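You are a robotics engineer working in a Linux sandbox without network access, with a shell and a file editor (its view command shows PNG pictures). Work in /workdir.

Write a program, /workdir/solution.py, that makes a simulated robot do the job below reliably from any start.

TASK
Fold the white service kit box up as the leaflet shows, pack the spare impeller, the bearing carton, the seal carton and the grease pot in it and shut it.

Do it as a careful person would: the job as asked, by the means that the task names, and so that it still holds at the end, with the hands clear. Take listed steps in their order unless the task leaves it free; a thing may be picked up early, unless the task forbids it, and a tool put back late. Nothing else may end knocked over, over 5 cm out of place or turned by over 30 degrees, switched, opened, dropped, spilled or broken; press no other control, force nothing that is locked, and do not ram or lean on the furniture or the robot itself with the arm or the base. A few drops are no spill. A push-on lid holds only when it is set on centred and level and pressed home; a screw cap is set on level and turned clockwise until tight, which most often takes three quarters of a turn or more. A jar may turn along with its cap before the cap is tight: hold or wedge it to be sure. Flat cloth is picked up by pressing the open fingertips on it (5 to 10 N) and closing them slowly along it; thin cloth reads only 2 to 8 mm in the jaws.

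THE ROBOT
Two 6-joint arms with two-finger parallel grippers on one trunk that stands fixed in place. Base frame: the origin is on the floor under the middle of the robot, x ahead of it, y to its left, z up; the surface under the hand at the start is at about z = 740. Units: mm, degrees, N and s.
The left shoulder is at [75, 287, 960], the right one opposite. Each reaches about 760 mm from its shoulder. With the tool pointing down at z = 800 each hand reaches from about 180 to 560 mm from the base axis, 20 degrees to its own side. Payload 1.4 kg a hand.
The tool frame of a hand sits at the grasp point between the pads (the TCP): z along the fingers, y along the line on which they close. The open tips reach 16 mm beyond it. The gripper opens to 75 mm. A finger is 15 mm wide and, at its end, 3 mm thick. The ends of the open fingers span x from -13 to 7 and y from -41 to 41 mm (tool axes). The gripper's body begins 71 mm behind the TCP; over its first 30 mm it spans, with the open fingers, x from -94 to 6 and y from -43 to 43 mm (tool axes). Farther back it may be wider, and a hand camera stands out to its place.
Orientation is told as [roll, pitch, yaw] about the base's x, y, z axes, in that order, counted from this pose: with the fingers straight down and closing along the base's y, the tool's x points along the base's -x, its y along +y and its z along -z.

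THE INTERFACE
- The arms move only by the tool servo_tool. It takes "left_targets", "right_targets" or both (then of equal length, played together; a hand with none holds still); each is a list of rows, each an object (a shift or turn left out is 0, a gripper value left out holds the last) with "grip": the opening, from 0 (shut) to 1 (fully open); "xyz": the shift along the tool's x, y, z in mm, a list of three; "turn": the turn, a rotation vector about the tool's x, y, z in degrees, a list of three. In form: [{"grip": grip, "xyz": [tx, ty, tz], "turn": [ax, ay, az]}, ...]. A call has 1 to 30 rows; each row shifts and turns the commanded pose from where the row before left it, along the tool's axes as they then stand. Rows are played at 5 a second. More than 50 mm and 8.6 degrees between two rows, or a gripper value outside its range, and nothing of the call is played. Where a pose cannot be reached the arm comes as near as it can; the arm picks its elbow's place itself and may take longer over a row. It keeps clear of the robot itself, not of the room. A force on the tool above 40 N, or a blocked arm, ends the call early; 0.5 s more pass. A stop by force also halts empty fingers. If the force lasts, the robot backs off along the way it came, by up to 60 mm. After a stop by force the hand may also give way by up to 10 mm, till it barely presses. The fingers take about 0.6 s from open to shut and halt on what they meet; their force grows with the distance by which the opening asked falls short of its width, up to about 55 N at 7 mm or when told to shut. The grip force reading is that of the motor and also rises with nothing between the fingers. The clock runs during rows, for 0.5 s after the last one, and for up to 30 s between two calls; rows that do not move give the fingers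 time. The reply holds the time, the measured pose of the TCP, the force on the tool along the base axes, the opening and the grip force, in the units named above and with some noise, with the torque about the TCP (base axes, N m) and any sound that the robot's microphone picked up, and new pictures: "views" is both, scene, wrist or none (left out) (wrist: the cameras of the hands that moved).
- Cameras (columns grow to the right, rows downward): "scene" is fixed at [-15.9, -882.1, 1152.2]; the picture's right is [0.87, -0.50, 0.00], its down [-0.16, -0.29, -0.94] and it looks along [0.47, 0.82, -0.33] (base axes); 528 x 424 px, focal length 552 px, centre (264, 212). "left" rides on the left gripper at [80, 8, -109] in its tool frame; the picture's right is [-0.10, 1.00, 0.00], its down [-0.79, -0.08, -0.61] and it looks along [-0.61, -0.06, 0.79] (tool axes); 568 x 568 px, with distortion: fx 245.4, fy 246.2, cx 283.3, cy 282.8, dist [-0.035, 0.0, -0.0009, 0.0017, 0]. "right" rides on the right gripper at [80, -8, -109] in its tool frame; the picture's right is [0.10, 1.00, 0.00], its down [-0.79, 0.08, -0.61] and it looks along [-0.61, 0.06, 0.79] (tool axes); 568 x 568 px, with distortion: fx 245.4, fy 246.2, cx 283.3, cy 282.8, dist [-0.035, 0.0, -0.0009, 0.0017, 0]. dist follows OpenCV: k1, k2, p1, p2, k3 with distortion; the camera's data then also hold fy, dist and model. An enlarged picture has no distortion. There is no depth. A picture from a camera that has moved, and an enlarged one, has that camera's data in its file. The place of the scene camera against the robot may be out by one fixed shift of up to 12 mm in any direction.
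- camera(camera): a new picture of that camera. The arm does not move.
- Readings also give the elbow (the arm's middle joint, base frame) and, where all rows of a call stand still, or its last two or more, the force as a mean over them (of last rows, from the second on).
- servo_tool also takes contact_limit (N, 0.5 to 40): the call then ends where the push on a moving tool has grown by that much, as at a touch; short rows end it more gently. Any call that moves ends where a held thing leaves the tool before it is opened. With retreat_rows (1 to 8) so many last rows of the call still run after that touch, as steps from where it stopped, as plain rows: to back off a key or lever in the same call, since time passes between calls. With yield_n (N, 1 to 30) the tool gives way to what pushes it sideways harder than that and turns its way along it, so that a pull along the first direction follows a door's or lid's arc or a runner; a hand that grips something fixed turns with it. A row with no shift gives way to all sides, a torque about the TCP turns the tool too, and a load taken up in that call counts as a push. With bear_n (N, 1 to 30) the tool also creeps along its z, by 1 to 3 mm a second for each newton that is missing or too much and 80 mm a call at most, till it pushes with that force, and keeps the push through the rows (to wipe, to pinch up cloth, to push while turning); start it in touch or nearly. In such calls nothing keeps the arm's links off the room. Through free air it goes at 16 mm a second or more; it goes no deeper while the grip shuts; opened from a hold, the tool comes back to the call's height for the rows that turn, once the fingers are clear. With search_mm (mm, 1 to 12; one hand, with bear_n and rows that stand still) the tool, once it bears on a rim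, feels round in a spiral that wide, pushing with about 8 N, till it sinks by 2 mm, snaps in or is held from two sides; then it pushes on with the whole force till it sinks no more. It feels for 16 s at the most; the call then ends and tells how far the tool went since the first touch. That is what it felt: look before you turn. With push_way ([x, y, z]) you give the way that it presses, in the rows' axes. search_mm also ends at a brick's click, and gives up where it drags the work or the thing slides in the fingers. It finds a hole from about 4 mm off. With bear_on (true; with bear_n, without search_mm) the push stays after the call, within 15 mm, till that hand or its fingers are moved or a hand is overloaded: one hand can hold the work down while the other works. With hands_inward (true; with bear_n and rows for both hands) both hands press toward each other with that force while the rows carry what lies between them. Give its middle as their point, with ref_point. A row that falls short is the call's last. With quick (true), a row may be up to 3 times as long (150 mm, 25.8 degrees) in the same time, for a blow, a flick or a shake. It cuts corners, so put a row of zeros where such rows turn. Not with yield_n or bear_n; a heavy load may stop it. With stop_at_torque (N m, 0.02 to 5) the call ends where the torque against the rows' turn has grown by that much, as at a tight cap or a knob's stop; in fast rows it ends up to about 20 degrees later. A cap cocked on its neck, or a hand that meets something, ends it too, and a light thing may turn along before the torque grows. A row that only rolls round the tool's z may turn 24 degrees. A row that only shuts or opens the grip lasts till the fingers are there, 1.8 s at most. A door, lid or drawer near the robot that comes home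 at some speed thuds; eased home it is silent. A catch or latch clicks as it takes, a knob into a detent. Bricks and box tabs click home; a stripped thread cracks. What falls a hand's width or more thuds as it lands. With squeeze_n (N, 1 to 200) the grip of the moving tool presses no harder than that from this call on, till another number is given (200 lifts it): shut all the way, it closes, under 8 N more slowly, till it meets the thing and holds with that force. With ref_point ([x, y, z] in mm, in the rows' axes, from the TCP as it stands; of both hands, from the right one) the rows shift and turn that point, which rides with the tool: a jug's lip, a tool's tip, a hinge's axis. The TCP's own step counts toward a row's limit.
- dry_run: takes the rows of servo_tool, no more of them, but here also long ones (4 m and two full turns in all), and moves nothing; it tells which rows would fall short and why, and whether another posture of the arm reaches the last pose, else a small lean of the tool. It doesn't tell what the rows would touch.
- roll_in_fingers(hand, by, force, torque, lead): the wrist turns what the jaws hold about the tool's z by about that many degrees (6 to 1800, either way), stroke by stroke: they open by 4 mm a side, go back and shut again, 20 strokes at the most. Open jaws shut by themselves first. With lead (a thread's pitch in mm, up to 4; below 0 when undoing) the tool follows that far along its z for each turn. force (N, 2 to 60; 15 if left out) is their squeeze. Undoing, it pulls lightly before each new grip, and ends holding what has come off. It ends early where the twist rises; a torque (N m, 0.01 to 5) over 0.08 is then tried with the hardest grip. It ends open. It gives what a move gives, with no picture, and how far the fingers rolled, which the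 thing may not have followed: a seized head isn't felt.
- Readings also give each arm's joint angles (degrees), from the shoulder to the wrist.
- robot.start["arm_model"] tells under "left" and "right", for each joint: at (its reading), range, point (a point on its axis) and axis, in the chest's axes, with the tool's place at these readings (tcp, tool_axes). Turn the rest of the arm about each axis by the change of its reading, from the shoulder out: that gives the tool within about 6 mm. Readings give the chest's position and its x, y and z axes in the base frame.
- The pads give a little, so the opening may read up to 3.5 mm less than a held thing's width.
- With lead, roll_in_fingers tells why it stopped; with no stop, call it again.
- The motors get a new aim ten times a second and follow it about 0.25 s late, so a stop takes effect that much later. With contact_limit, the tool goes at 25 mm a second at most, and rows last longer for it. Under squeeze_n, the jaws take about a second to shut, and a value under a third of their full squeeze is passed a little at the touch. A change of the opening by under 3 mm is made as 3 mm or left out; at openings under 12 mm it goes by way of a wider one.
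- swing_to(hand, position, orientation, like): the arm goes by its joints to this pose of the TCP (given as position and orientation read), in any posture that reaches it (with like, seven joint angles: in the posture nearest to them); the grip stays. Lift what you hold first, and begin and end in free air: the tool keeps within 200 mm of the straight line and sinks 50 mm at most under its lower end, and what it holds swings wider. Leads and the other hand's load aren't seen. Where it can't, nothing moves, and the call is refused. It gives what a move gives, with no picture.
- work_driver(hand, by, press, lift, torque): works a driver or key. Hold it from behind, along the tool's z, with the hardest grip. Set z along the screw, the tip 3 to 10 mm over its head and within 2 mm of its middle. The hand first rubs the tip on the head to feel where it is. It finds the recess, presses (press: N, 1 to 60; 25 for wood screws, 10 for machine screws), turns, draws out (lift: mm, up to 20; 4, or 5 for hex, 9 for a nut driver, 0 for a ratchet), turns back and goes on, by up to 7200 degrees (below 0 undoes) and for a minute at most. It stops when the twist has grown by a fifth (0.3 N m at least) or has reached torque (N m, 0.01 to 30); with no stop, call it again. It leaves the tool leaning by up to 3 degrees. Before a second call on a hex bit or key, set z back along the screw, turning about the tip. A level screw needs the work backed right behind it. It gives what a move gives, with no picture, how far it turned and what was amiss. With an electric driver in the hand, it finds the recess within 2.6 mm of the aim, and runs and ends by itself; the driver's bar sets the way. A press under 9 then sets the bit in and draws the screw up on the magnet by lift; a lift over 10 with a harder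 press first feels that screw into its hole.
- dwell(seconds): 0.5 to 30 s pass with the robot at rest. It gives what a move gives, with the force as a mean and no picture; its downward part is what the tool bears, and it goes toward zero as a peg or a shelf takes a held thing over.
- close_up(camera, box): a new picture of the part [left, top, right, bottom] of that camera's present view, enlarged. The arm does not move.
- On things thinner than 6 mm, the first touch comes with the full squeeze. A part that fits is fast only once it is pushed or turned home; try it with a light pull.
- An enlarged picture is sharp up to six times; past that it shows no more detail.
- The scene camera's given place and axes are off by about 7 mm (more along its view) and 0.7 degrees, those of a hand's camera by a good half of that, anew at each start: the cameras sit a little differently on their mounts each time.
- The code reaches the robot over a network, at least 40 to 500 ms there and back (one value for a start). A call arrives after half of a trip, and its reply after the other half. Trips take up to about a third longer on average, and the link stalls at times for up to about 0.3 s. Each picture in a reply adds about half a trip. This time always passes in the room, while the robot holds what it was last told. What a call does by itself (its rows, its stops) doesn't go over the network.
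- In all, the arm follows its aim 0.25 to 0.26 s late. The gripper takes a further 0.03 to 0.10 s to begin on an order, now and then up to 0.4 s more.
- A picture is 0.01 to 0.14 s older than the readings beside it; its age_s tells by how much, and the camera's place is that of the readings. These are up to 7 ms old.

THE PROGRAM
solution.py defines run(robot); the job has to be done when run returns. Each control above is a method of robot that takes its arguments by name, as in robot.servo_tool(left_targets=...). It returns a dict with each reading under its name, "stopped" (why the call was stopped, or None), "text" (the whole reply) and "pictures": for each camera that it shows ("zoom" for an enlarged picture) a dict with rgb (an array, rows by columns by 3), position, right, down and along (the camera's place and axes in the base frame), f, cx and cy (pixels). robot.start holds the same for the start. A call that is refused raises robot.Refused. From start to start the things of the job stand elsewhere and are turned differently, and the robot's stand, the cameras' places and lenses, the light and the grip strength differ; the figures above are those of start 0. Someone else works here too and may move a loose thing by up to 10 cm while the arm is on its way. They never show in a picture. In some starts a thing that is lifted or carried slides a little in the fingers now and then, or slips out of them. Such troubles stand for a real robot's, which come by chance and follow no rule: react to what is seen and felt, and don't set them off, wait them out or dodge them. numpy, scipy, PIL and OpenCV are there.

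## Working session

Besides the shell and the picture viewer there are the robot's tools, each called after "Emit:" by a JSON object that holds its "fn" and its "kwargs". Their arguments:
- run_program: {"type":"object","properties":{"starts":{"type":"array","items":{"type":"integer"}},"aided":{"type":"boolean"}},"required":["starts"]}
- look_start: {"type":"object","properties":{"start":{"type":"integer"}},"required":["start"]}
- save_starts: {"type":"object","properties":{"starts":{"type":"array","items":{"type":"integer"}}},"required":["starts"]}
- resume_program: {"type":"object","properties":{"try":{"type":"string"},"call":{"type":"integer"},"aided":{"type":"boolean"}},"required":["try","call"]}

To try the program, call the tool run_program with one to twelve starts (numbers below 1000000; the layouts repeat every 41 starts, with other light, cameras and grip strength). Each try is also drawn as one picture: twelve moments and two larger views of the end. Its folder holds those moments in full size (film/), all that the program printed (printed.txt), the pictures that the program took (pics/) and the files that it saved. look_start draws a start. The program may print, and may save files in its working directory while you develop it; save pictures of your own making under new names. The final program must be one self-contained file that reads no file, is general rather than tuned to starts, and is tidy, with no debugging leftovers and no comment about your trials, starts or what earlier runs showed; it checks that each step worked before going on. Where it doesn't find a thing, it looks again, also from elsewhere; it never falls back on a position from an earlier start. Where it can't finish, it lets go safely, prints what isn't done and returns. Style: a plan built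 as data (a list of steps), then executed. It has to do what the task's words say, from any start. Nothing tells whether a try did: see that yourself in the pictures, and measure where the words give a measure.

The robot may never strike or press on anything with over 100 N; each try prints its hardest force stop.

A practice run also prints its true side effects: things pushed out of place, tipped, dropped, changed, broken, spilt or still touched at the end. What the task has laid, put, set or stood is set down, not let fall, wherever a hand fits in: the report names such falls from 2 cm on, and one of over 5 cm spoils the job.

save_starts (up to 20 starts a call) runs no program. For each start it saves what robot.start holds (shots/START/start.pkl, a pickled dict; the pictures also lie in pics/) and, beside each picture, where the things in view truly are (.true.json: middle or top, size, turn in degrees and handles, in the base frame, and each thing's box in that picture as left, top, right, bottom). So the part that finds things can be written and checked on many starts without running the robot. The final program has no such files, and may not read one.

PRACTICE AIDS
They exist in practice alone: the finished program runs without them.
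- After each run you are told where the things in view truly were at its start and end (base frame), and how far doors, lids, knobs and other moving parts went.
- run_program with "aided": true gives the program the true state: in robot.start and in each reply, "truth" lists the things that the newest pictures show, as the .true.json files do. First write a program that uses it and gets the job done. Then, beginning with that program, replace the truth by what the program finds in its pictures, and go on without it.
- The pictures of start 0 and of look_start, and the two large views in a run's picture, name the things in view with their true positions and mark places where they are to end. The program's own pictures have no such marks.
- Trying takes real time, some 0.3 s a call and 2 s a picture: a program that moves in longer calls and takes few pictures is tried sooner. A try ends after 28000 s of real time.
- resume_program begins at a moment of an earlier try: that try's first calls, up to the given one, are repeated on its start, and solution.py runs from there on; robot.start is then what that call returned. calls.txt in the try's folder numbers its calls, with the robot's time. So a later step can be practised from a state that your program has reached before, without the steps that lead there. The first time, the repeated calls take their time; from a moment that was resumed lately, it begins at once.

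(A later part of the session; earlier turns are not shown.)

```bash
cd /workdir; cat src/p1_geometry.py
```

```text
import re
from contextlib import suppress
from copy import copy, deepcopy
from dataclasses import dataclass, field, replace
from functools import partial
from itertools import islice, product

import cv2
import numpy as np
from scipy.ndimage import gaussian_filter, map_coordinates
from scipy.optimize import least_squares
from scipy.spatial.distance import cdist
from scipy.spatial.transform import Rotation

# --------------------------------------------------------------------------- geometry

X, Y, Z = np.eye(3)
HANDS = ("left", "right")
TABLE = 740.0
DOWN = np.diag([-1.0, 1.0, -1.0])       # tool axes at orientation [0, 0, 0]


class Trouble(Exception):
    """A step did not go as planned."""


class OutOfReach(Trouble):
    """The arms can't do a step where the things lie."""


class Rehearsed(Exception):
    """A step that was only thought through has come to its first move."""


def wrapped(a):
    return (a + 180) % 360 - 180


def sind(a):
    return np.sin(np.radians(a))


def cosd(a):
    return np.cos(np.radians(a))


def atand(y, x):
    return np.degrees(np.arctan2(y, x))


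def norm(v):
    return np.linalg.norm(v, axis=-1)


def unit(v):
    v = np.asarray(v, float)
    return v / (norm(v)[..., None] + 1e-12)


def cross(a, b):
    a, b = np.asarray(a, float), np.asarray(b, float)
    return a[..., [1, 2, 0]] * b[..., [2, 0, 1]] - a[..., [2, 0, 1]] * b[..., [1, 2, 0]]


def grid(xs, ys, zs):
    """All combinations of these coordinates, as an array with a last axis of three."""
    return np.stack(np.meshgrid(xs, ys, zs, indexing="ij"), -1).squeeze().astype(float)


def apply(matrices, vectors):
    return (matrices @ np.asarray(vectors)[..., None])[..., 0]


def parts(v):
    """The components along an array's last axis."""
    return np.moveaxis(v, -1, 0)


def turn(axis, degrees):
    """Rotation matrices about a unit axis."""
    x, y, z = axis
    c, s = cosd(degrees)[..., None, None], sind(degrees)[..., None, None]
    return c * np.eye(3) + s * np.array([[0, -z, y], [z, 0, -x], [-y, x, 0]]) + (1 - c) * np.outer(axis, axis)


def spin(vector):
    """Rotation matrix of a rotation vector in degrees."""
    return turn(unit(vector), norm(vector))


def rotvec(matrix):
    return Rotation.from_matrix(matrix).as_rotvec(degrees=True)


def tool_axes(along, toward):
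    """Tool axes with z along `along` and x as near to `toward` as can be."""
    z = unit(along)
    x = unit(toward - z * (z @ toward))
    return np.c_[x, cross(z, x), z]


def segment_gaps(a, b):
    """Distances between the segments of a and those of b (each ... x 2 x 3)."""
    da, db, r = a[..., 1, :] - a[..., 0, :], b[..., 1, :] - b[..., 0, :], a[..., 0, :] - b[..., 0, :]
    aa, bb, ab = (da * da).sum(-1) + 1e-9, (db * db).sum(-1) + 1e-9, (da * db).sum(-1)
    ar, br = (da * r).sum(-1), (db * r).sum(-1)
    s = np.clip((ab * br - ar * bb) / (aa * bb - ab * ab + 1e-6), 0, 1)
    t = np.clip((ab * s + br) / bb, 0, 1)
    s = np.clip((ab * t - ar) / aa, 0, 1)
    return norm(r + da * s[..., None] - db * t[..., None])


# --------------------------------------------------------------------------- the arms

LIMITS = np.array([[-148, 173], [-88, 118], [26, 175], [-88, 88], [2, 178], [-118, 118.0]])
WRIST_TO_TCP = np.array([44, 0, 166.3])
UPPER_ARM, FOREARM, FOREARM_BEND = 264.0, np.hypot(245, 60), atand(60, 245)
STIFFNESS = np.radians([80, 80, 80, 10, 10, 10.0])          # N m a degree
MOST_TORQUE = np.array([12, 12, 12, 3.3, 3.3, 3.3])         # N m, before an arm counts as blocked
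MOST_LAG = 108.0                                            # mm, likewise
FLEX = np.array([0.08, 0.06, 0.06, 0.55, 0.55, 0.55])       # degrees a N m, beyond the motors
BACKLASH = np.array([0.19, 0.07, 0.0, 0.02, 0.09, 0.05])    # degrees
RESTING_BIAS = np.array([0, 0.05, 0.4, -0.1, 0.1, 0])       # degrees
FULL_OPENING = 75.0
TIP = 16.0                                                  # the fingertips' z in the tool frame


def side_of(hand):
    return 1 if hand == "right" else -1


def shoulder(hand):
    return np.array([60, -300.0 * side_of(hand), 960])


def chain(hand, q):
    """TCP, tool axes, joint axes and points on them, for sets of six joint angles."""
    s, (q1, q2, q3, q4, q5, q6) = side_of(hand), parts(q)
    r1 = turn(Z, s * q1)
    p2 = shoulder(hand) + r1 @ [20, 0, 0]
    p3 = p2 + r1 @ turn(Y, q2) @ [0, 0, UPPER_ARM]
    p4 = p3 + r1 @ turn(Y, q2 + q3 - 90) @ [245, 0, 60]
    r4 = r1 @ turn(Y, q2 + q3 + q4 - 180)
    wrist = p4 - r4 @ [0, 0, 74]
    r5 = r4 @ turn(X, -s * (q5 - 90))
    axes = r5 @ turn(Z, -s * q6) @ DOWN
    joints = np.stack([s * r1 @ Z, r1 @ Y, r1 @ Y, r1 @ Y, -s * r4 @ X, -s * r5 @ Z], -2)
    return wrist + axes @ WRIST_TO_TCP, axes, joints, np.stack([shoulder(hand) + 0 * p2, p2, p3, p4, wrist, wrist], -2)


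def joints_for(hand, p, axes):
    """Joint angles for tool poses; beyond the arm's length the elbow comes out straight."""
    s, (x, y, z) = side_of(hand), parts(p - axes @ WRIST_TO_TCP - shoulder(hand))
    heading = atand(y, x)
    m = turn(Z, -heading) @ axes @ DOWN
    pitch = atand(m[..., 0, 2], m[..., 2, 2])
    r, z = np.hypot(x, y) - 20 + 74 * sind(pitch), z + 74 * cosd(pitch)
    c = (r * r + z * z - UPPER_ARM ** 2 - FOREARM ** 2) / (2 * UPPER_ARM * FOREARM)
    bend = np.degrees(np.arccos(np.clip(c, -1, 1)))
    q2 = atand(r, z) - atand(FOREARM * sind(bend), UPPER_ARM + FOREARM * cosd(bend))
    q3 = bend + FOREARM_BEND
    roll = np.degrees(np.arcsin(np.clip(m[..., 1, 2], -1, 1)))
    return np.stack([s * heading, q2, q3, pitch - q2 - q3 + 180, 90 + s * roll, -s * atand(m[..., 1, 0], m[..., 1, 1])], -1)


def joint_room(q):
    return np.minimum(q - LIMITS[:, 0], LIMITS[:, 1] - q).min(-1)


def weight_torque(links):
    """The torque of the arm's own weight at each joint, N m."""
    _, axes, joints, at = links
    centres = np.array([(at[1] + at[2]) / 2, (at[2] + at[3]) / 2, (at[3] + at[4]) / 2,
                        at[4] + axes @ [0, 0, 20], at[4] + axes @ [8, 0, 85]])
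    borne = np.triu(np.ones((6, 5)), -1) * [1.5, 1.0, 0.45, 0.4, 0.7] * 9.8e-3
    levers = borne @ centres - borne.sum(1)[:, None] * at
    return (cross(levers, -Z) * joints).sum(1)


def friction(links):
    """How far each joint trails its command in motion, in degrees."""
    reach = norm((links[3][..., 4, :] - links[3][..., 0, :])[..., :2])
    return np.array([0.3, 0.3, 1.0, 1.0, 1.05, 1.1]) + reach[..., None] * np.eye(6)[1] / 330


FINGER = [((3, 2, 14), (0, 7, -45), 4), ((-3, 2, 14), (-36, 4, -17), 3), ((-36, 4, -17), (-88, 6, -42), 6), ((-8, 4, -5), (-25, 9, -45), 7)]
PALM = [((-5, -42, -68), (-5, 42, -68), 12), ((-45, -42, -68), (-45, 42, -68), 12), ((-84, -42, -62), (-84, 42, -62), 10),
        ((-46, 0, -110), (-43, 0, -180), 30), ((0, 0, -105), (86, 0, -118), 8), ((86, -8, -116), (86, 8, -116), 14)]
JAW = np.repeat([-1, 1, 0], [len(FINGER), len(FINGER), len(PALM)])      # the side to which each part of the hand opens
HAND_SEGMENTS = np.array([part[:2] for part in FINGER * 2 + PALM], float) * np.where(JAW[:, None, None] < 0, [1, -1, 1], 1)
RADII = np.array([part[2] for part in FINGER * 2 + PALM] + [31, 48, 38, 32.0])
BEAD_SHARES = np.linspace(0, 1, 5)
BEAD_RADII, ON_FINGER = RADII.repeat(len(BEAD_SHARES)), (np.arange(len(RADII)) < 2 * len(FINGER)).repeat(len(BEAD_SHARES))


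def arm_capsules(hand, q, opening):
    """The arm as segments, to be taken with RADII: fingers, palm, wrist motors, forearm and upper arm."""
    p, axes, joints, at = chain(hand, q)
    local = HAND_SEGMENTS + np.multiply.outer(np.multiply.outer(opening / 2, JAW), [Y, Y])
    segments = local @ axes.swapaxes(-1, -2)[..., None, :, :] + p[..., None, None, :]
    _, upper, elbow, knuckle, wrist, _ = np.moveaxis(at, -2, 0)
    motor, up = wrist - 68 * side_of(hand) * joints[..., 4, :], unit(knuckle - wrist)
    above = unit(60 * (knuckle - elbow) + 245 * cross(knuckle - elbow, joints[..., 1, :]))
    links = np.stack([motor - 10 * up, motor + 27 * up, knuckle, knuckle, knuckle + 7 * above, elbow + 64 * above, elbow, upper], -2)
    return np.concatenate([segments, links.reshape(*links.shape[:-2], 4, 2, 3)], -3)


def body_room(segments):
    """Clearance from the robot's own platform and trunk."""
    x, y, z = parts(segments[..., :-2, :, :])
    platform = np.hypot(np.maximum(x - 172, 0), np.maximum(z - 868, 0))
    shoulders = np.hypot(x - 70, abs(y) - 300) - 62
    return (np.min([platform, shoulders, x - 105], 0) - RADII[:-2, None]).min((-1, -2))


def arm_gaps(a, b, first=0):
    """Clearances between two arms, from their capsule `first` on."""
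    gaps = segment_gaps(a[..., first:, None, :, :], b[..., None, first:, :, :]) - RADII[first:, None] - RADII[first:]
    return gaps.min((-1, -2))


def arm_room(a, b):
    """The least clearance between any pose of one arm and any of the other."""
    (a, radii_a), (b, radii_b) = ((s.reshape(-1, 2, 3), np.resize(RADII, s.size // 6)) for s in (a, b))
    apart = cdist(a.mean(1), b.mean(1)) - radii_a[:, None] - radii_b
    i, k = np.nonzero(apart - norm(a[:, 1] - a[:, 0])[:, None] / 2 - norm(b[:, 1] - b[:, 0]) / 2 <= apart.min() + 1e-6)
    return (segment_gaps(a[i], b[k]) - radii_a[i] - radii_b[k]).min()


def beads(segments):
    """Capsules as rows of balls, to be taken with BEAD_RADII."""
    points = segments[..., :1, :] + np.diff(segments, axis=-2) * BEAD_SHARES[:, None]
    return points.reshape(*segments.shape[:-3], -1, 3)


# --------------------------------------------------------------------------- the bench and the kit

LEAFLET_WIDTH, LEAFLET_HEIGHT, LEAFLET_DEPTH, LEAFLET_LEAN = 430.0, 290.0, 170.0, 24.0


@dataclass
class Bench:
    """The x of the table's near edge, the place (x, y, yaw) of the leaflet's foot and bare spots aside."""
    edge: float
    leaflet: np.ndarray
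    spots: np.ndarray = None

    def leaflet_room(self, points):
        """Distance from the leaflet, which leans back on its stand."""
        x, y, z = parts((points - [*self.leaflet[:2], TABLE]) @ turn(Z, self.leaflet[2]))
        return np.max([z * sind(LEAFLET_LEAN) - x * cosd(LEAFLET_LEAN), x - LEAFLET_DEPTH,
                       abs(y) - LEAFLET_WIDTH / 2, z - LEAFLET_HEIGHT], 0)


@dataclass(eq=False)
class Item:
    """A thing to pack. Its coloured part reaches from `foot` up to its top."""
    name: str
    colour: str
    width: float
    height: float
    square: bool
    foot: float = 0.0
    place: np.ndarray = None    # the middle of its underside
    yaw: float = 0.0

    def corners(self):
        """Points that span its coloured part."""
        count, radius = (4, self.width / 2 ** 0.5) if self.square else (24, self.width / 2)
        angles = self.yaw + 45 + np.arange(count) * 360 / count
        return self.place + np.array([(radius * cosd(a), radius * sind(a), z) for a in angles for z in (self.foot, self.height)])

    def distances(self, points):
        x, y, z = parts((points - self.place) @ turn(Z, self.yaw))
        aside = np.maximum(abs(x), abs(y)) if self.square else np.hypot(x, y)
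        return np.maximum(aside - self.width / 2, z - self.height)


KIT = [Item("impeller", "black", 54, 18, False), Item("bearing carton", "green", 50, 17, True),
       Item("seal carton", "orange", 42, 19, True), Item("grease pot", "red", 45, 18, False, foot=13)]


# --------------------------------------------------------------------------- the box

CARD = 3.0


@dataclass
class Panel:
    """A panel of the flat blank: u to the box's right, v toward the lid, from the base's middle."""
    name: str
    parent: str
    outline: list           # the first two points lie on the crease
    creases: tuple = (0,)   # the outline's sides that are creases; the others are cut

    def __post_init__(self):
        self.outline = np.array(self.outline, float)
        flat = np.c_[self.outline, np.full(len(self.outline), CARD / 2)]
        self.hinge = (flat[0] + flat[1]) / 2
        along, inward = unit(flat[1] - flat[0]), flat.mean(0) - self.hinge
        self.out = unit(inward - along * (inward @ along))
        self.axis = cross(self.out, Z)
        sides = np.roll(flat, -1, 0) - flat
        self.normals = unit(cross(sides, Z)) * np.sign(cross(sides[0], inward)[2])
        self.corners = flat
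        self.width = ((flat - self.hinge) @ self.out).max()


def both_ways(half):
    """A whole outline from its right half, which begins on the crease."""
    return [(-half[0][0], half[0][1])] + half + [(-u, v) for u, v in half[:0:-1]]


def make_panels():
    panels = [
        Panel("base", None, both_ways([(96.5, -86.6), (96.5, 86.5)]), (0, 1, 2, 3)),
        Panel("front wall", "base", both_ways([(96.5, -86.6), (96.5, -137.7)]), (0, 2)),
        Panel("wall top", "front wall", both_ways([(94.5, -137.7), (94, -144.5)]), (0, 2)),
        Panel("inner wall", "wall top", both_ways([(94, -144.5), (90.8, -192.8)])),
        Panel("back wall", "base", both_ways([(96.5, 86.5), (96.5, 137.5)]), (0, 2)),
        Panel("lid", "back wall", both_ways([(92, 137.5), (92, 300.4)]), (0, 1, 2, 3)),
        Panel("flap", "lid", both_ways([(86.7, 300.4), (75.1, 343)]))]
    wing = [(92, 299.5), (92, 143), (99.7, 145.5), (108.1, 151.1), (116.9, 160.4), (125.1, 173.4),
            (134.2, 190.6), (134.1, 283.5)]
    ear = [(145.4, 83), (98.7, 83), (98.7, 142.2), (135.7, 142.2), (145.4, 122)]
    for name, s in (("right", 1), ("left", -1)):
        panels += [
            Panel(name + " side", "base", np.array([(96.5, -83), (96.5, 83), (147.4, 83), (147.4, -83)]) * [s, 1], (0, 1, 3)),
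            Panel(name + " front ear", name + " side", np.array(ear) * [s, -1]),
            Panel(name + " back ear", name + " side", np.array(ear) * [s, 1]),
            Panel(name + " wing", "lid", np.array(wing) * [s, 1])]
    return panels


PANELS = make_panels()
INDEX = {panel.name: i for i, panel in enumerate(PANELS)}
PANEL = {panel.name: panel for panel in PANELS}
RIM_NORMALS = np.array([np.resize(panel.normals, (8, 3)).T for panel in PANELS])
RIM_LEVELS = np.array([np.resize((panel.corners * panel.normals).sum(1), 8) for panel in PANELS])


class Box:
    """The box with its place on the table (x, y, yaw), its creases' angles and the panel on which it lies."""

    def __init__(self, place, angles, lying="base"):
        self.place, self.angles = np.array(place, float), np.array(angles, float)
        self.axes, self.variants = turn(Z, place[2]), {}
        self.origin = np.array([place[0], place[1], TABLE])
        turns, shifts = [self.axes], [self.origin]
        for panel, angle in zip(PANELS[1:], self.angles[1:]):
            i, fold = INDEX[panel.parent], turn(panel.axis, angle)
            turns.append(turns[i] @ fold)
            shifts.append(shifts[i] + turns[i] @ (panel.hinge - fold @ panel.hinge))
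        level = self.axes @ turns[INDEX[lying]].T
        self.turns, self.shifts = level @ turns, self.origin + (shifts - shifts[INDEX[lying]]) @ level.T

    def angle(self, name):
        return self.angles[INDEX[name]]

    def folded(self, angles):
        """The box with other angles at these creases; "place" and "lying" may be given too."""
        key = tuple(angles.items())
        if key not in self.variants:
            changed = [angles.get(panel.name, angle) for panel, angle in zip(PANELS, self.angles)]
            self.variants[key] = Box(angles.get("place", self.place), changed, angles.get("lying", "base"))
        return self.variants[key]

    def point(self, uvz, panel="base"):
        i = INDEX[panel]
        return np.asarray(uvz, float) @ self.turns[i].T + self.shifts[i]

    def way(self, uvz, panel="base"):
        return self.turns[INDEX[panel]] @ np.asarray(uvz, float)

    def corners(self, names=INDEX):
        return np.concatenate([self.point(PANEL[name].corners, name) for name in names])

    def local(self, point):
        return (point - self.origin) @ self.axes

    def beyond_rims(self, local):
        """How far points given in each panel's own frame lie outside its outline."""
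        return (local @ RIM_NORMALS - RIM_LEVELS[:, None]).max(2)

    def first_hit(self, eye, points):
        """For each ray from the eye, where it meets a panel: 1 is at the point, inf is never."""
        start, ray = (eye - self.shifts)[:, None] @ self.turns, (points - eye) @ self.turns
        t = (CARD / 2 - start[..., 2]) / np.where(abs(ray[..., 2]) < 1e-6, 1e-6, ray[..., 2])
        return np.where((self.beyond_rims(start + ray * t[..., None]) <= 0) & (t > 0), t, np.inf).min(0)

    def distances(self, points):
        """Distance of each point from each panel."""
        local = (points - self.shifts[:, None]) @ self.turns
        return np.hypot(np.maximum(self.beyond_rims(local), 0), local[..., 2] - CARD / 2) - CARD / 2

    def clearances(self, points, radii, ignored):
        """How far balls keep from the panels, but for those that each one may ignore; far ones count as 25 mm off."""
        corners, radii = self.corners(), np.broadcast_to(radii, points.shape[:-1])
        near = np.maximum(corners.min(0) - points, points - corners.max(0)).max(-1) < radii + 25
        gaps = np.full(near.shape, 25.0)
        gaps[near] = np.where(np.broadcast_to(ignored, (*near.shape, len(PANELS)))[near].T, 25, self.distances(points[near]) - radii[near]).min(0)
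        return np.minimum(gaps, 25)
```

```bash
cd /workdir; cat src/p3_motion.py
```

```text
# --------------------------------------------------------------------------- moving

LEAST_GAP = 9.0     # mm between the two arms


@dataclass
class Aim:
    """A wish for one hand: its point `at` (tool frame) is at p and exerts this force and torque."""
    p: np.ndarray
    axes: np.ndarray
    opening: float
    at: np.ndarray = field(default_factory=lambda: TIP * Z)
    force: np.ndarray = field(default_factory=lambda: np.zeros(3))
    torque: np.ndarray = field(default_factory=lambda: np.zeros(3))
    bite: float = 0.0       # the fingers are told to close this much farther than `opening`
    shape: dict = field(default_factory=dict)       # the creases' angles expected by then
    touching: tuple = ()    # the panels that the fingers may touch
    item: Item = None       # the thing that the fingers are after

    @property
    def tcp(self):
        return self.p - apply(self.axes, self.at)

    def shifted(self, by):
        return replace(self, p=self.p + by)

    def eased(self):
        return replace(self, force=np.zeros(3), torque=np.zeros(3))

    def backed(self, by):
        """The same pose drawn back along the fingers, without force."""
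        return self.eased().shifted(-by * self.axes[:, 2])

    def toward(self, other, share):
        def mix(name):
            return getattr(self, name) + (getattr(other, name) - getattr(self, name)) * share
        axes = self.axes @ spin(rotvec(self.axes.T @ other.axes) * share)
        return Aim(mix("p"), axes, mix("opening"), mix("at"), mix("force"), mix("torque"), mix("bite"))


def other(hand):
    return HANDS[1 - HANDS.index(hand)]


def stacked(aims):
    """Many aims as one, with arrays for its numbers."""
    return Aim(*(np.array([getattr(aim, name) for aim in aims], float) for name in ("p", "axes", "opening", "at", "force", "torque")))


def soft_min(margins):
    return -6 * np.log(sum(np.exp(-np.maximum(margin, -600) / 6) for margin in margins))


@dataclass
class Option:
    """One way to make a move, with a score that grows with its margins."""
    score: float
    hand: str
    way: tuple
    aims: list


class Rig:
    """The robot with what is believed about it: moves are wished in true coordinates."""

    def __init__(self, robot):
        self.robot, self.reply, self.belief = robot, robot.start, Belief()
        self.command, self.wished, self.heading, self.aim, self.grip = {}, {}, {}, {}, {}
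        self.bench, self.items = None, deepcopy(KIT)
        self.held = {}          # by hand, the aim at which it took the thing that it holds
        self.rehearsing = False
        self.heard = ""
        self.adrift = set()     # hands whose commanded pose is known only roughly
        for hand in HANDS:
            self.forget_command(hand)
            self.grip[hand] = FULL_OPENING
        self.first = {}         # the cameras' first views, which tell how each sits and tints
        for camera, picture in robot.start["pictures"].items():
            self.first[camera] = self.view(camera, picture=picture)

    @property
    def box(self):
        return self.belief.box

    # readings

    def read_pose(self, hand):
        angles = Rotation.from_euler("xyz", self.reply[hand + "_orientation"], degrees=True)
        return np.array(self.reply[hand + "_position"], float), angles.as_matrix() @ DOWN

    def opening(self, hand):
        return self.reply[hand + "_gripper_width"]

    def felt(self, hand):
        """The force with which the tool pushes on its surroundings."""
        return -np.array(self.reply[hand + "_wrist_force"], float)

    def link_angles(self, hand):
        """The joint readings corrected for flex and backlash."""
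        q = joints_for(hand, *self.read_pose(hand))
        links, lead = chain(hand, q), joints_for(hand, *self.command[hand]) - q
        band = friction(links)
        load = weight_torque(links) - (lead - np.clip(lead, -band, band)) * STIFFNESS
        return q + FLEX * load - BACKLASH * np.clip(lead / 0.3, -1, 1)

    def pose(self, hand):
        return self.belief.true_pose(hand, self.link_angles(hand))

    def where(self, hand, at=None):
        p, axes = self.pose(hand)
        return p + axes @ (self.aim[hand].at if at is None else at)

    def here(self, hand):
        """An aim for the pose that the hand has now, without any force."""
        return Aim(self.where(hand), self.pose(hand)[1], self.opening(hand), self.aim[hand].at, bite=self.aim[hand].bite)

    def capsules(self, hand):
        return arm_capsules(hand, self.link_angles(hand) + self.belief.x[SLOT[hand]][:6], self.opening(hand))

    # pictures

    def view(self, camera, window=None, picture=None):
        """A picture, or an enlarged part of one, with its camera's true pose."""
        if picture is None and window is None:
            picture = self.robot.camera(camera=camera)["pictures"][camera]
        elif picture is None:
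            picture = self.robot.close_up(camera=camera, box=[int(c) for c in window])["pictures"]["zoom"]
        view = View(picture)
        p, axes = (np.zeros(3), np.eye(3)) if camera == "scene" else self.read_pose(camera)
        q = None if camera == "scene" else self.link_angles(camera)
        view.source = camera, q, (axes.T @ (view.eye - p), axes.T @ view.axes)
        view.eye, view.axes = self.belief.camera(*view.source, self.belief.x)
        view.table = self.first[camera].table if camera in self.first else view.table_tints()
        view.mark_arms(np.array([self.capsules(hand) for hand in HANDS]))
        return view

    def close_view(self, hand, points, spare):
        """An enlarged picture of these points from a hand's camera."""
        lens = copy(self.first[hand])
        lens.eye, lens.axes = self.belief.camera(hand, self.link_angles(hand), lens.source[2], self.belief.x)
        return self.view(hand, lens.window(points, spare))

    def look(self, hand):
        """Refine the box's place against a hand, and notice if it isn't there."""
        share = self.belief.see_box(self.view(hand))
        if share is not None and share < 0.4:
            raise Trouble("the box is not where it was")

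    # commands

    def forget_command(self, hand, command=None):
        """Start afresh from where the hand is; the robot now commands this pose, or else the measured one."""
        self.command[hand] = command or self.read_pose(hand)
        self.wished[hand], self.heading[hand] = joints_for(hand, *self.command[hand]), np.zeros(6)
        bite = self.aim[hand].bite if hand in self.aim else 0
        p, axes = self.pose(hand)
        self.aim[hand] = Aim(p + axes[:, 2] * TIP, axes, self.opening(hand), bite=bite)

    def posture(self, hand, aim):
        """The link angles for an aim, their chain, and the joint torques that its push takes."""
        q = self.belief.link_angles(hand, aim.tcp, aim.axes)
        links = chain(hand, q)
        return q, links, apply(cross(links[2], aim.p[..., None, :] - links[3]), aim.force) / 1000 + apply(links[2], aim.torque)

    def command_for(self, hand, aim):
        """The pose to command so that the soft, sticky joints bring the tool to the aim."""
        q, links, push = self.posture(hand, aim)
        self.heading[hand] = np.clip(self.heading[hand] + (q - self.wished[hand]) / 0.15, -1, 1)
        self.wished[hand] = q
        lead = friction(links) * self.heading[hand] - RESTING_BIAS + push / STIFFNESS
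        q = q - FLEX * (weight_torque(links) - push) + BACKLASH * np.clip(lead / 0.3, -1, 1) + lead
        if joint_room(q) < -3:
            raise Trouble(f"the {hand} arm can't reach {aim.p.round()}")
        return chain(hand, np.clip(q, LIMITS[:, 0] + 0.3, LIMITS[:, 1] - 0.3))[:2]

    def move(self, paths, step=10.0, swing=4.0, rest=0, rows_per_call=30, **options):
        """Lead hands through lists of aims, with at most `step` mm and `swing` degrees to a row."""
        saved = dict(self.wished), dict(self.heading)
        poses = {hand: [] for hand in paths}
        last = dict(self.aim)
        try:
            for stage in zip(*paths.values()):
                count = 1
                for hand, aim in zip(paths, stage):
                    before = last[hand]
                    count = max(count, norm(aim.tcp - before.tcp) / step, norm(aim.force - before.force) / 4,
                                norm(rotvec(before.axes.T @ aim.axes)) / swing, abs(aim.opening - before.opening) / 25)
                count = int(np.ceil(count - 1e-3))
                for hand, aim in zip(paths, stage):
                    between = [last[hand].toward(aim, k / count) for k in range(1, count + 1)]
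                    poses[hand] += [(*self.command_for(hand, a), max(a.opening - a.bite, 0)) for a in between]
                    last[hand] = aim
        except Trouble:
            self.wished, self.heading = saved
            raise
        self.aim = last
        self.play({hand: path + path[-1:] * rest for hand, path in poses.items()}, rows_per_call, **options)

    def play(self, poses, rows_per_call, persist=False, **options):
        """Send commanded poses as rows; with persist, go on when the card slips from the fingers."""
        rows, stages = {hand: [] for hand in poses}, []
        before = dict(self.command)
        for k, stage in enumerate(zip(*poses.values())):
            steps = {hand: (p - self.command[hand][0], rotvec(self.command[hand][1].T @ axes))
                     for hand, (p, axes, _) in zip(poses, stage)}
            count = int(max(max(norm(shift) / 49, norm(angle) / 8.5) for shift, angle in steps.values())) + 1
            stages += [k] * count
            for hand, (p, axes, grip) in zip(poses, stage):
                (shift, angle), now = steps[hand], self.command[hand][1]
                for _ in range(count):
                    row = {"xyz": (now.T @ shift / count).tolist(), "turn": (angle / count).tolist()}
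                    if abs(grip - self.grip[hand]) > 0.05:
                        row["grip"], self.grip[hand] = float(np.clip(grip / FULL_OPENING, 0, 1)), grip
                    rows[hand].append(row)
                    now = now @ spin(angle / count)
                self.command[hand] = p, axes
        for first in range(0, len(stages), rows_per_call):
            targets = {hand + "_targets": part[first:first + rows_per_call] for hand, part in rows.items()}
            self.reply = self.robot.servo_tool(**targets, **options)
            stop, short = self.reply["stopped"], "short" in self.reply["text"]
            self.heard += " ".join(re.findall(r"heard:.*", self.reply["text"]))
            if not stop and not short:
                continue
            self.adrift.update(HANDS if stop else poses)
            row = re.search(r"row (\d+)", stop or self.reply["text"])
            k = stages[first + int(row.group(1)) - 1] if row else stages[first]
            if persist and "left the tool" in (stop or ""):
                count = len(poses[hand]) - k
                left = {h: poses[h][k:] if h in poses else [(*before[h], self.grip[h])] * count for h in HANDS}
                self.command = {h: self.read_pose(h) for h in HANDS}
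                self.grip.update(dict.fromkeys(poses, -1))
                return self.play(left, rows_per_call, persist - 1, **options)
            for hand in HANDS if stop else poses:
                self.forget_command(hand, None if stop else poses[hand][k - 1][:2] if k else before[hand])
                self.grip[hand] = -1
            raise Trouble(stop or "a move fell short")

    def wait(self, seconds):
        self.reply = self.robot.dwell(seconds=seconds)

    def go(self, hand, *aims, **options):
        self.move({hand: list(aims)}, **options)

    def track(self, hand, aims, most=30, **options):
        """Go from aim to aim against a load that is only roughly known, making up for what the hand was off."""
        trim = np.zeros(3)
        for aim in aims:
            self.go(hand, aim.shifted(trim), **options)
            trim = trim + 0.7 * (aim.p - self.where(hand))
            trim *= most / max(norm(trim), most)
        return trim

    def land(self, aims):
        """Set fingertips down lightly at their aims, then press where they have come to rest."""
        self.move({hand: [aim.eased().shifted(10 * Z)] for hand, aim in aims.items()}, step=15)
        self.move({hand: [replace(aim.eased(), force=-2 * Z)] for hand, aim in aims.items()}, step=4, rest=1)
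        off = {hand: self.where(hand) - aim.p for hand, aim in aims.items()}
        self.move({hand: [aim.shifted(off[hand])] for hand, aim in aims.items()})
        return off

    # travel through free air

    def room(self, hand, q, opening, others, box):
        """How far the arm at these sets of angles keeps from the robot, the table, the box and the leaflet."""
        segments = arm_capsules(hand, q, opening)
        points = beads(segments)
        balls = np.min([points[..., 2] - BEAD_RADII - TABLE - 10, self.bench.leaflet_room(points) - BEAD_RADII + 20,
                        box.clearances(points, BEAD_RADII, False)], 0)
        return np.min([body_room(segments), arm_gaps(segments, others) - 10, balls.min(-1), 4 * joint_room(q) + 10], 0)

    def route(self, hand, start, goal, opening):
        """Joint angles that lead from start to goal clear of everything."""
        others, box = self.capsules(other(hand)), self.box
        ends = np.array([start, goal])
        at_ends = np.maximum(self.room(hand, ends, opening, others, box) - 2, -15)

        def clear(a, b):
            q = np.linspace(a, b, int(abs(b - a).max() / 2.5) + 2)
            need = (at_ends + abs(q[:, None] - ends).max(2) * 0.6).min(1)
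            return (self.room(hand, q, opening, others, box) >= np.minimum(need, 22)).all()

        def raised(q, by):
            p, axes = chain(hand, q)[:2]
            return np.clip(joints_for(hand, p + by * Z, axes), LIMITS[:, 0] + 5, LIMITS[:, 1] - 5)

        if clear(start, goal):
            return [start, goal]
        random = np.random.default_rng(0)
        for attempt in range(150):
            lift, scatter = (30, 70, 120, 180)[attempt % 4], min(attempt // 4, 6) * np.array([4, 2, 2, 4, 4, 6])
            path = [start] + [raised(q + random.normal(size=6) * scatter, lift) for q in (start, goal)] + [goal]
            if all(clear(a, b) for a, b in zip(path, path[1:])):
                return path
        raise Trouble(f"no free way for the {hand} arm")

    def travel(self, hand, aim):
        """Go to an aim through free air."""
        offsets = self.belief.x[SLOT[hand]][:6]
        if hand in self.adrift:
            self.forget_command(hand)
            self.reply = self.robot.swing_to(hand=hand, position=self.reply[hand + "_position"],
                                             orientation=self.reply[hand + "_orientation"])
            self.adrift.discard(hand)
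        start, goal = (self.belief.link_angles(hand, a.tcp, a.axes) for a in (self.aim[hand], aim))
        path = self.route(hand, start + offsets, goal + offsets, max(aim.opening, self.opening(hand)))
        aims = []
        for a, b in zip(path, path[1:]):
            count = int(abs(b - a).max() / 5) + 1
            for k in range(1, count + 1):
                p, axes = self.belief.true_pose(hand, a + (b - a) * k / count - offsets)
                aims.append(replace(aim, p=p + axes @ aim.at, axes=axes))
        self.go(hand, *aims[:-1], aims[-1].toward(aim, 1), step=45, swing=8, rest=1)

    def park(self, hand):
        """Go to the watch post: clear of the work, with the whole box in view."""
        s = side_of(hand)
        post = Aim(np.array([280, -320.0 * s, 1000]), turn(Z, 15 * s) @ turn(X, 32 * s) @ DOWN @ turn(Y, -25), FULL_OPENING, 0 * Z)
        if norm(self.aim[hand].tcp - post.tcp) > 1:
            self.travel(hand, post)

    def approach(self, hand, aim, sweep=None):
        """Travel to an aim; the other arm first makes way if it stands in the room needed."""
        if self.rehearsing:
            raise Rehearsed
        sweep = self.sweep(hand, [aim]) if sweep is None else sweep
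        if arm_room(sweep, self.capsules(other(hand))) < 35:
            self.park(other(hand))
        try:
            self.travel(hand, aim)
        except Trouble:
            self.park(other(hand))
            self.travel(hand, aim)

    # choosing among the ways to do a thing

    def filled(self, hand, aim):
        """The capsules that an arm fills at these aims, both truly and as commanded."""
        q, links, push = self.posture(hand, aim)
        commanded = q + push * (FLEX + 1 / STIFFNESS) + friction(links) * np.tanh(2 * push)
        return arm_capsules(hand, np.array([q + self.belief.x[SLOT[hand]][:6], commanded]), aim.opening), commanded

    def sweep(self, hand, aims):
        """The capsules that an arm fills on its way through these aims."""
        steps = aims[:1]
        for a, b in zip(aims, aims[1:]):
            count = int(max(norm(b.tcp - a.tcp) / 30, norm(rotvec(a.axes.T @ b.axes)) / 13)) + 1
            steps += [a.toward(b, k / count) for k in range(1, count + 1)]
        return self.filled(hand, stacked(steps))[0]

    def margins(self, hand, aims, box):
        """By how much each aim keeps from each limit, in about comparable units."""
        aim = stacked(aims)
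        q, links, push = self.posture(hand, aim)
        segments, commanded = self.filled(hand, aim)
        points = beads(segments[0])
        shaft = apply(points - aim.tcp[:, None], aim.axes[..., 2]) < -12
        card, things, groups = np.zeros(len(aims)), np.full(len(aims), np.inf), {}
        for k, one in enumerate(aims):
            groups.setdefault((tuple(one.shape.items()), one.touching, one.item), []).append(k)
        for (shape, touching, item), group in groups.items():
            bent, ignored = box.folded(dict(shape)), ON_FINGER[:, None] & np.isin(list(INDEX), touching)
            card[group] = np.where(shaft[group], bent.clearances(points[group], BEAD_RADII, ignored), np.inf).min(1)
            if item:
                rest = [thing.distances(points[group]) - BEAD_RADII for thing in self.items if thing.name != item.name and thing.place is not None]
                things[group] = np.min([bent.clearances(points[group], BEAD_RADII, np.arange(len(PANELS)) == 0) + 6, *rest], (0, 2))
        return {
            "joints": np.minimum(joint_room(q), joint_room(commanded)),
            "load": 40 * (1 - abs(push) / MOST_TORQUE).min(1),
            "lag": (MOST_LAG - norm(chain(hand, commanded)[0] - links[0])) / 2,
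            "body": body_room(segments).min(0) / 1.5,
            "leaflet": (self.bench.leaflet_room(points) - BEAD_RADII).min(1) / 1.5,
            "table": 2 * (np.where(shaft, points[..., 2] - BEAD_RADII, np.inf).min(1) - TABLE),
            "edge": np.where(aim.force[:, 2] < -9, (aim.p[:, 0] - self.bench.edge - 15) / 1.5, np.inf),
            "card": 6 + 2 * card,
            "things": 3 + things}

    def rank(self, path, ways, hands=HANDS):
        """The feasible ways to call path(box, *way), as options with the best first."""
        box, options = self.box, []
        paths = [(way, path(box, *way)) for way in ways]
        if not paths:
            return []
        whole = stacked([aim for _, aims in paths for aim in aims])
        for hand in hands:
            reach = joint_room(self.belief.link_angles(hand, whole.tcp, whole.axes)).reshape(len(paths), -1).min(1)
            chosen = [entry for entry, room in zip(paths, reach) if room > 0]
            for first in range(0, len(chosen), 100):
                batch = chosen[first:first + 100]
                margins = self.margins(hand, [aim for _, aims in batch for aim in aims], box)
                least = np.reshape(list(margins.values()), (len(margins), len(batch), -1)).min(2)
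                options += [Option(score, hand, *entry) for score, worst, entry in zip(soft_min(least), least.min(0), batch) if worst > 0]
        return sorted(options, key=lambda option: -option.score)

    def choose(self, path, ways):
        """The hand and the way that suit a one-handed move best."""
        options = self.rank(path, ways)
        if not options:
            raise OutOfReach("neither arm can do that where things lie")
        return options[0].hand, options[0].way

    def choose_pair(self, path, ways, helping, helps, margin):
        """The best hand and way for a move, and the best way for the other hand to help."""
        options, helps, best = self.rank(path, ways), list(helps), (-np.inf,)
        for hand in HANDS:
            workers = [option for option in options if option.hand == hand][:24]
            helpers = self.rank(helping, helps, [other(hand)]) if workers else []
            if not helpers:
                continue
            holds, scores = stacked([helper.aims[0] for helper in helpers]), np.array([helper.score for helper in helpers])
            posts, sweeps = self.filled(other(hand), holds)[0][1], {}
            for worker in workers:
                sweep, joint = self.sweep(hand, worker.aims), margin(stacked(worker.aims), holds)
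                hopeful = np.flatnonzero((joint > 0) & (soft_min([worker.score, scores, joint]) > best[0] + 0.3))
                nearest = sweep[1, np.argsort(norm(sweep[1, :, 0, 0] - holds.p.mean(0)))[[0, sweep.shape[1] // 3]]]
                gaps = arm_gaps(posts[hopeful, None], nearest, 2 * len(FINGER)).min(1) - LEAST_GAP
                bounds = soft_min([worker.score, scores[hopeful], joint[hopeful], gaps / 2])
                for bound, k in sorted(zip(bounds[gaps > 0], hopeful[gaps > 0]), reverse=True)[:40]:
                    if bound < best[0] + 0.3:
                        break
                    if k not in sweeps:
                        sweeps[k] = self.sweep(other(hand), helpers[k].aims)
                    gap = arm_room(sweep, sweeps[k]) - LEAST_GAP
                    if gap > 0:
                        best = max(best, (soft_min([worker.score, scores[k], joint[k], gap / 2]), hand, worker.way, helpers[k].way))
        if len(best) == 1:
            raise OutOfReach("the arms can't do that together where the box lies")
        return best[1:]
```

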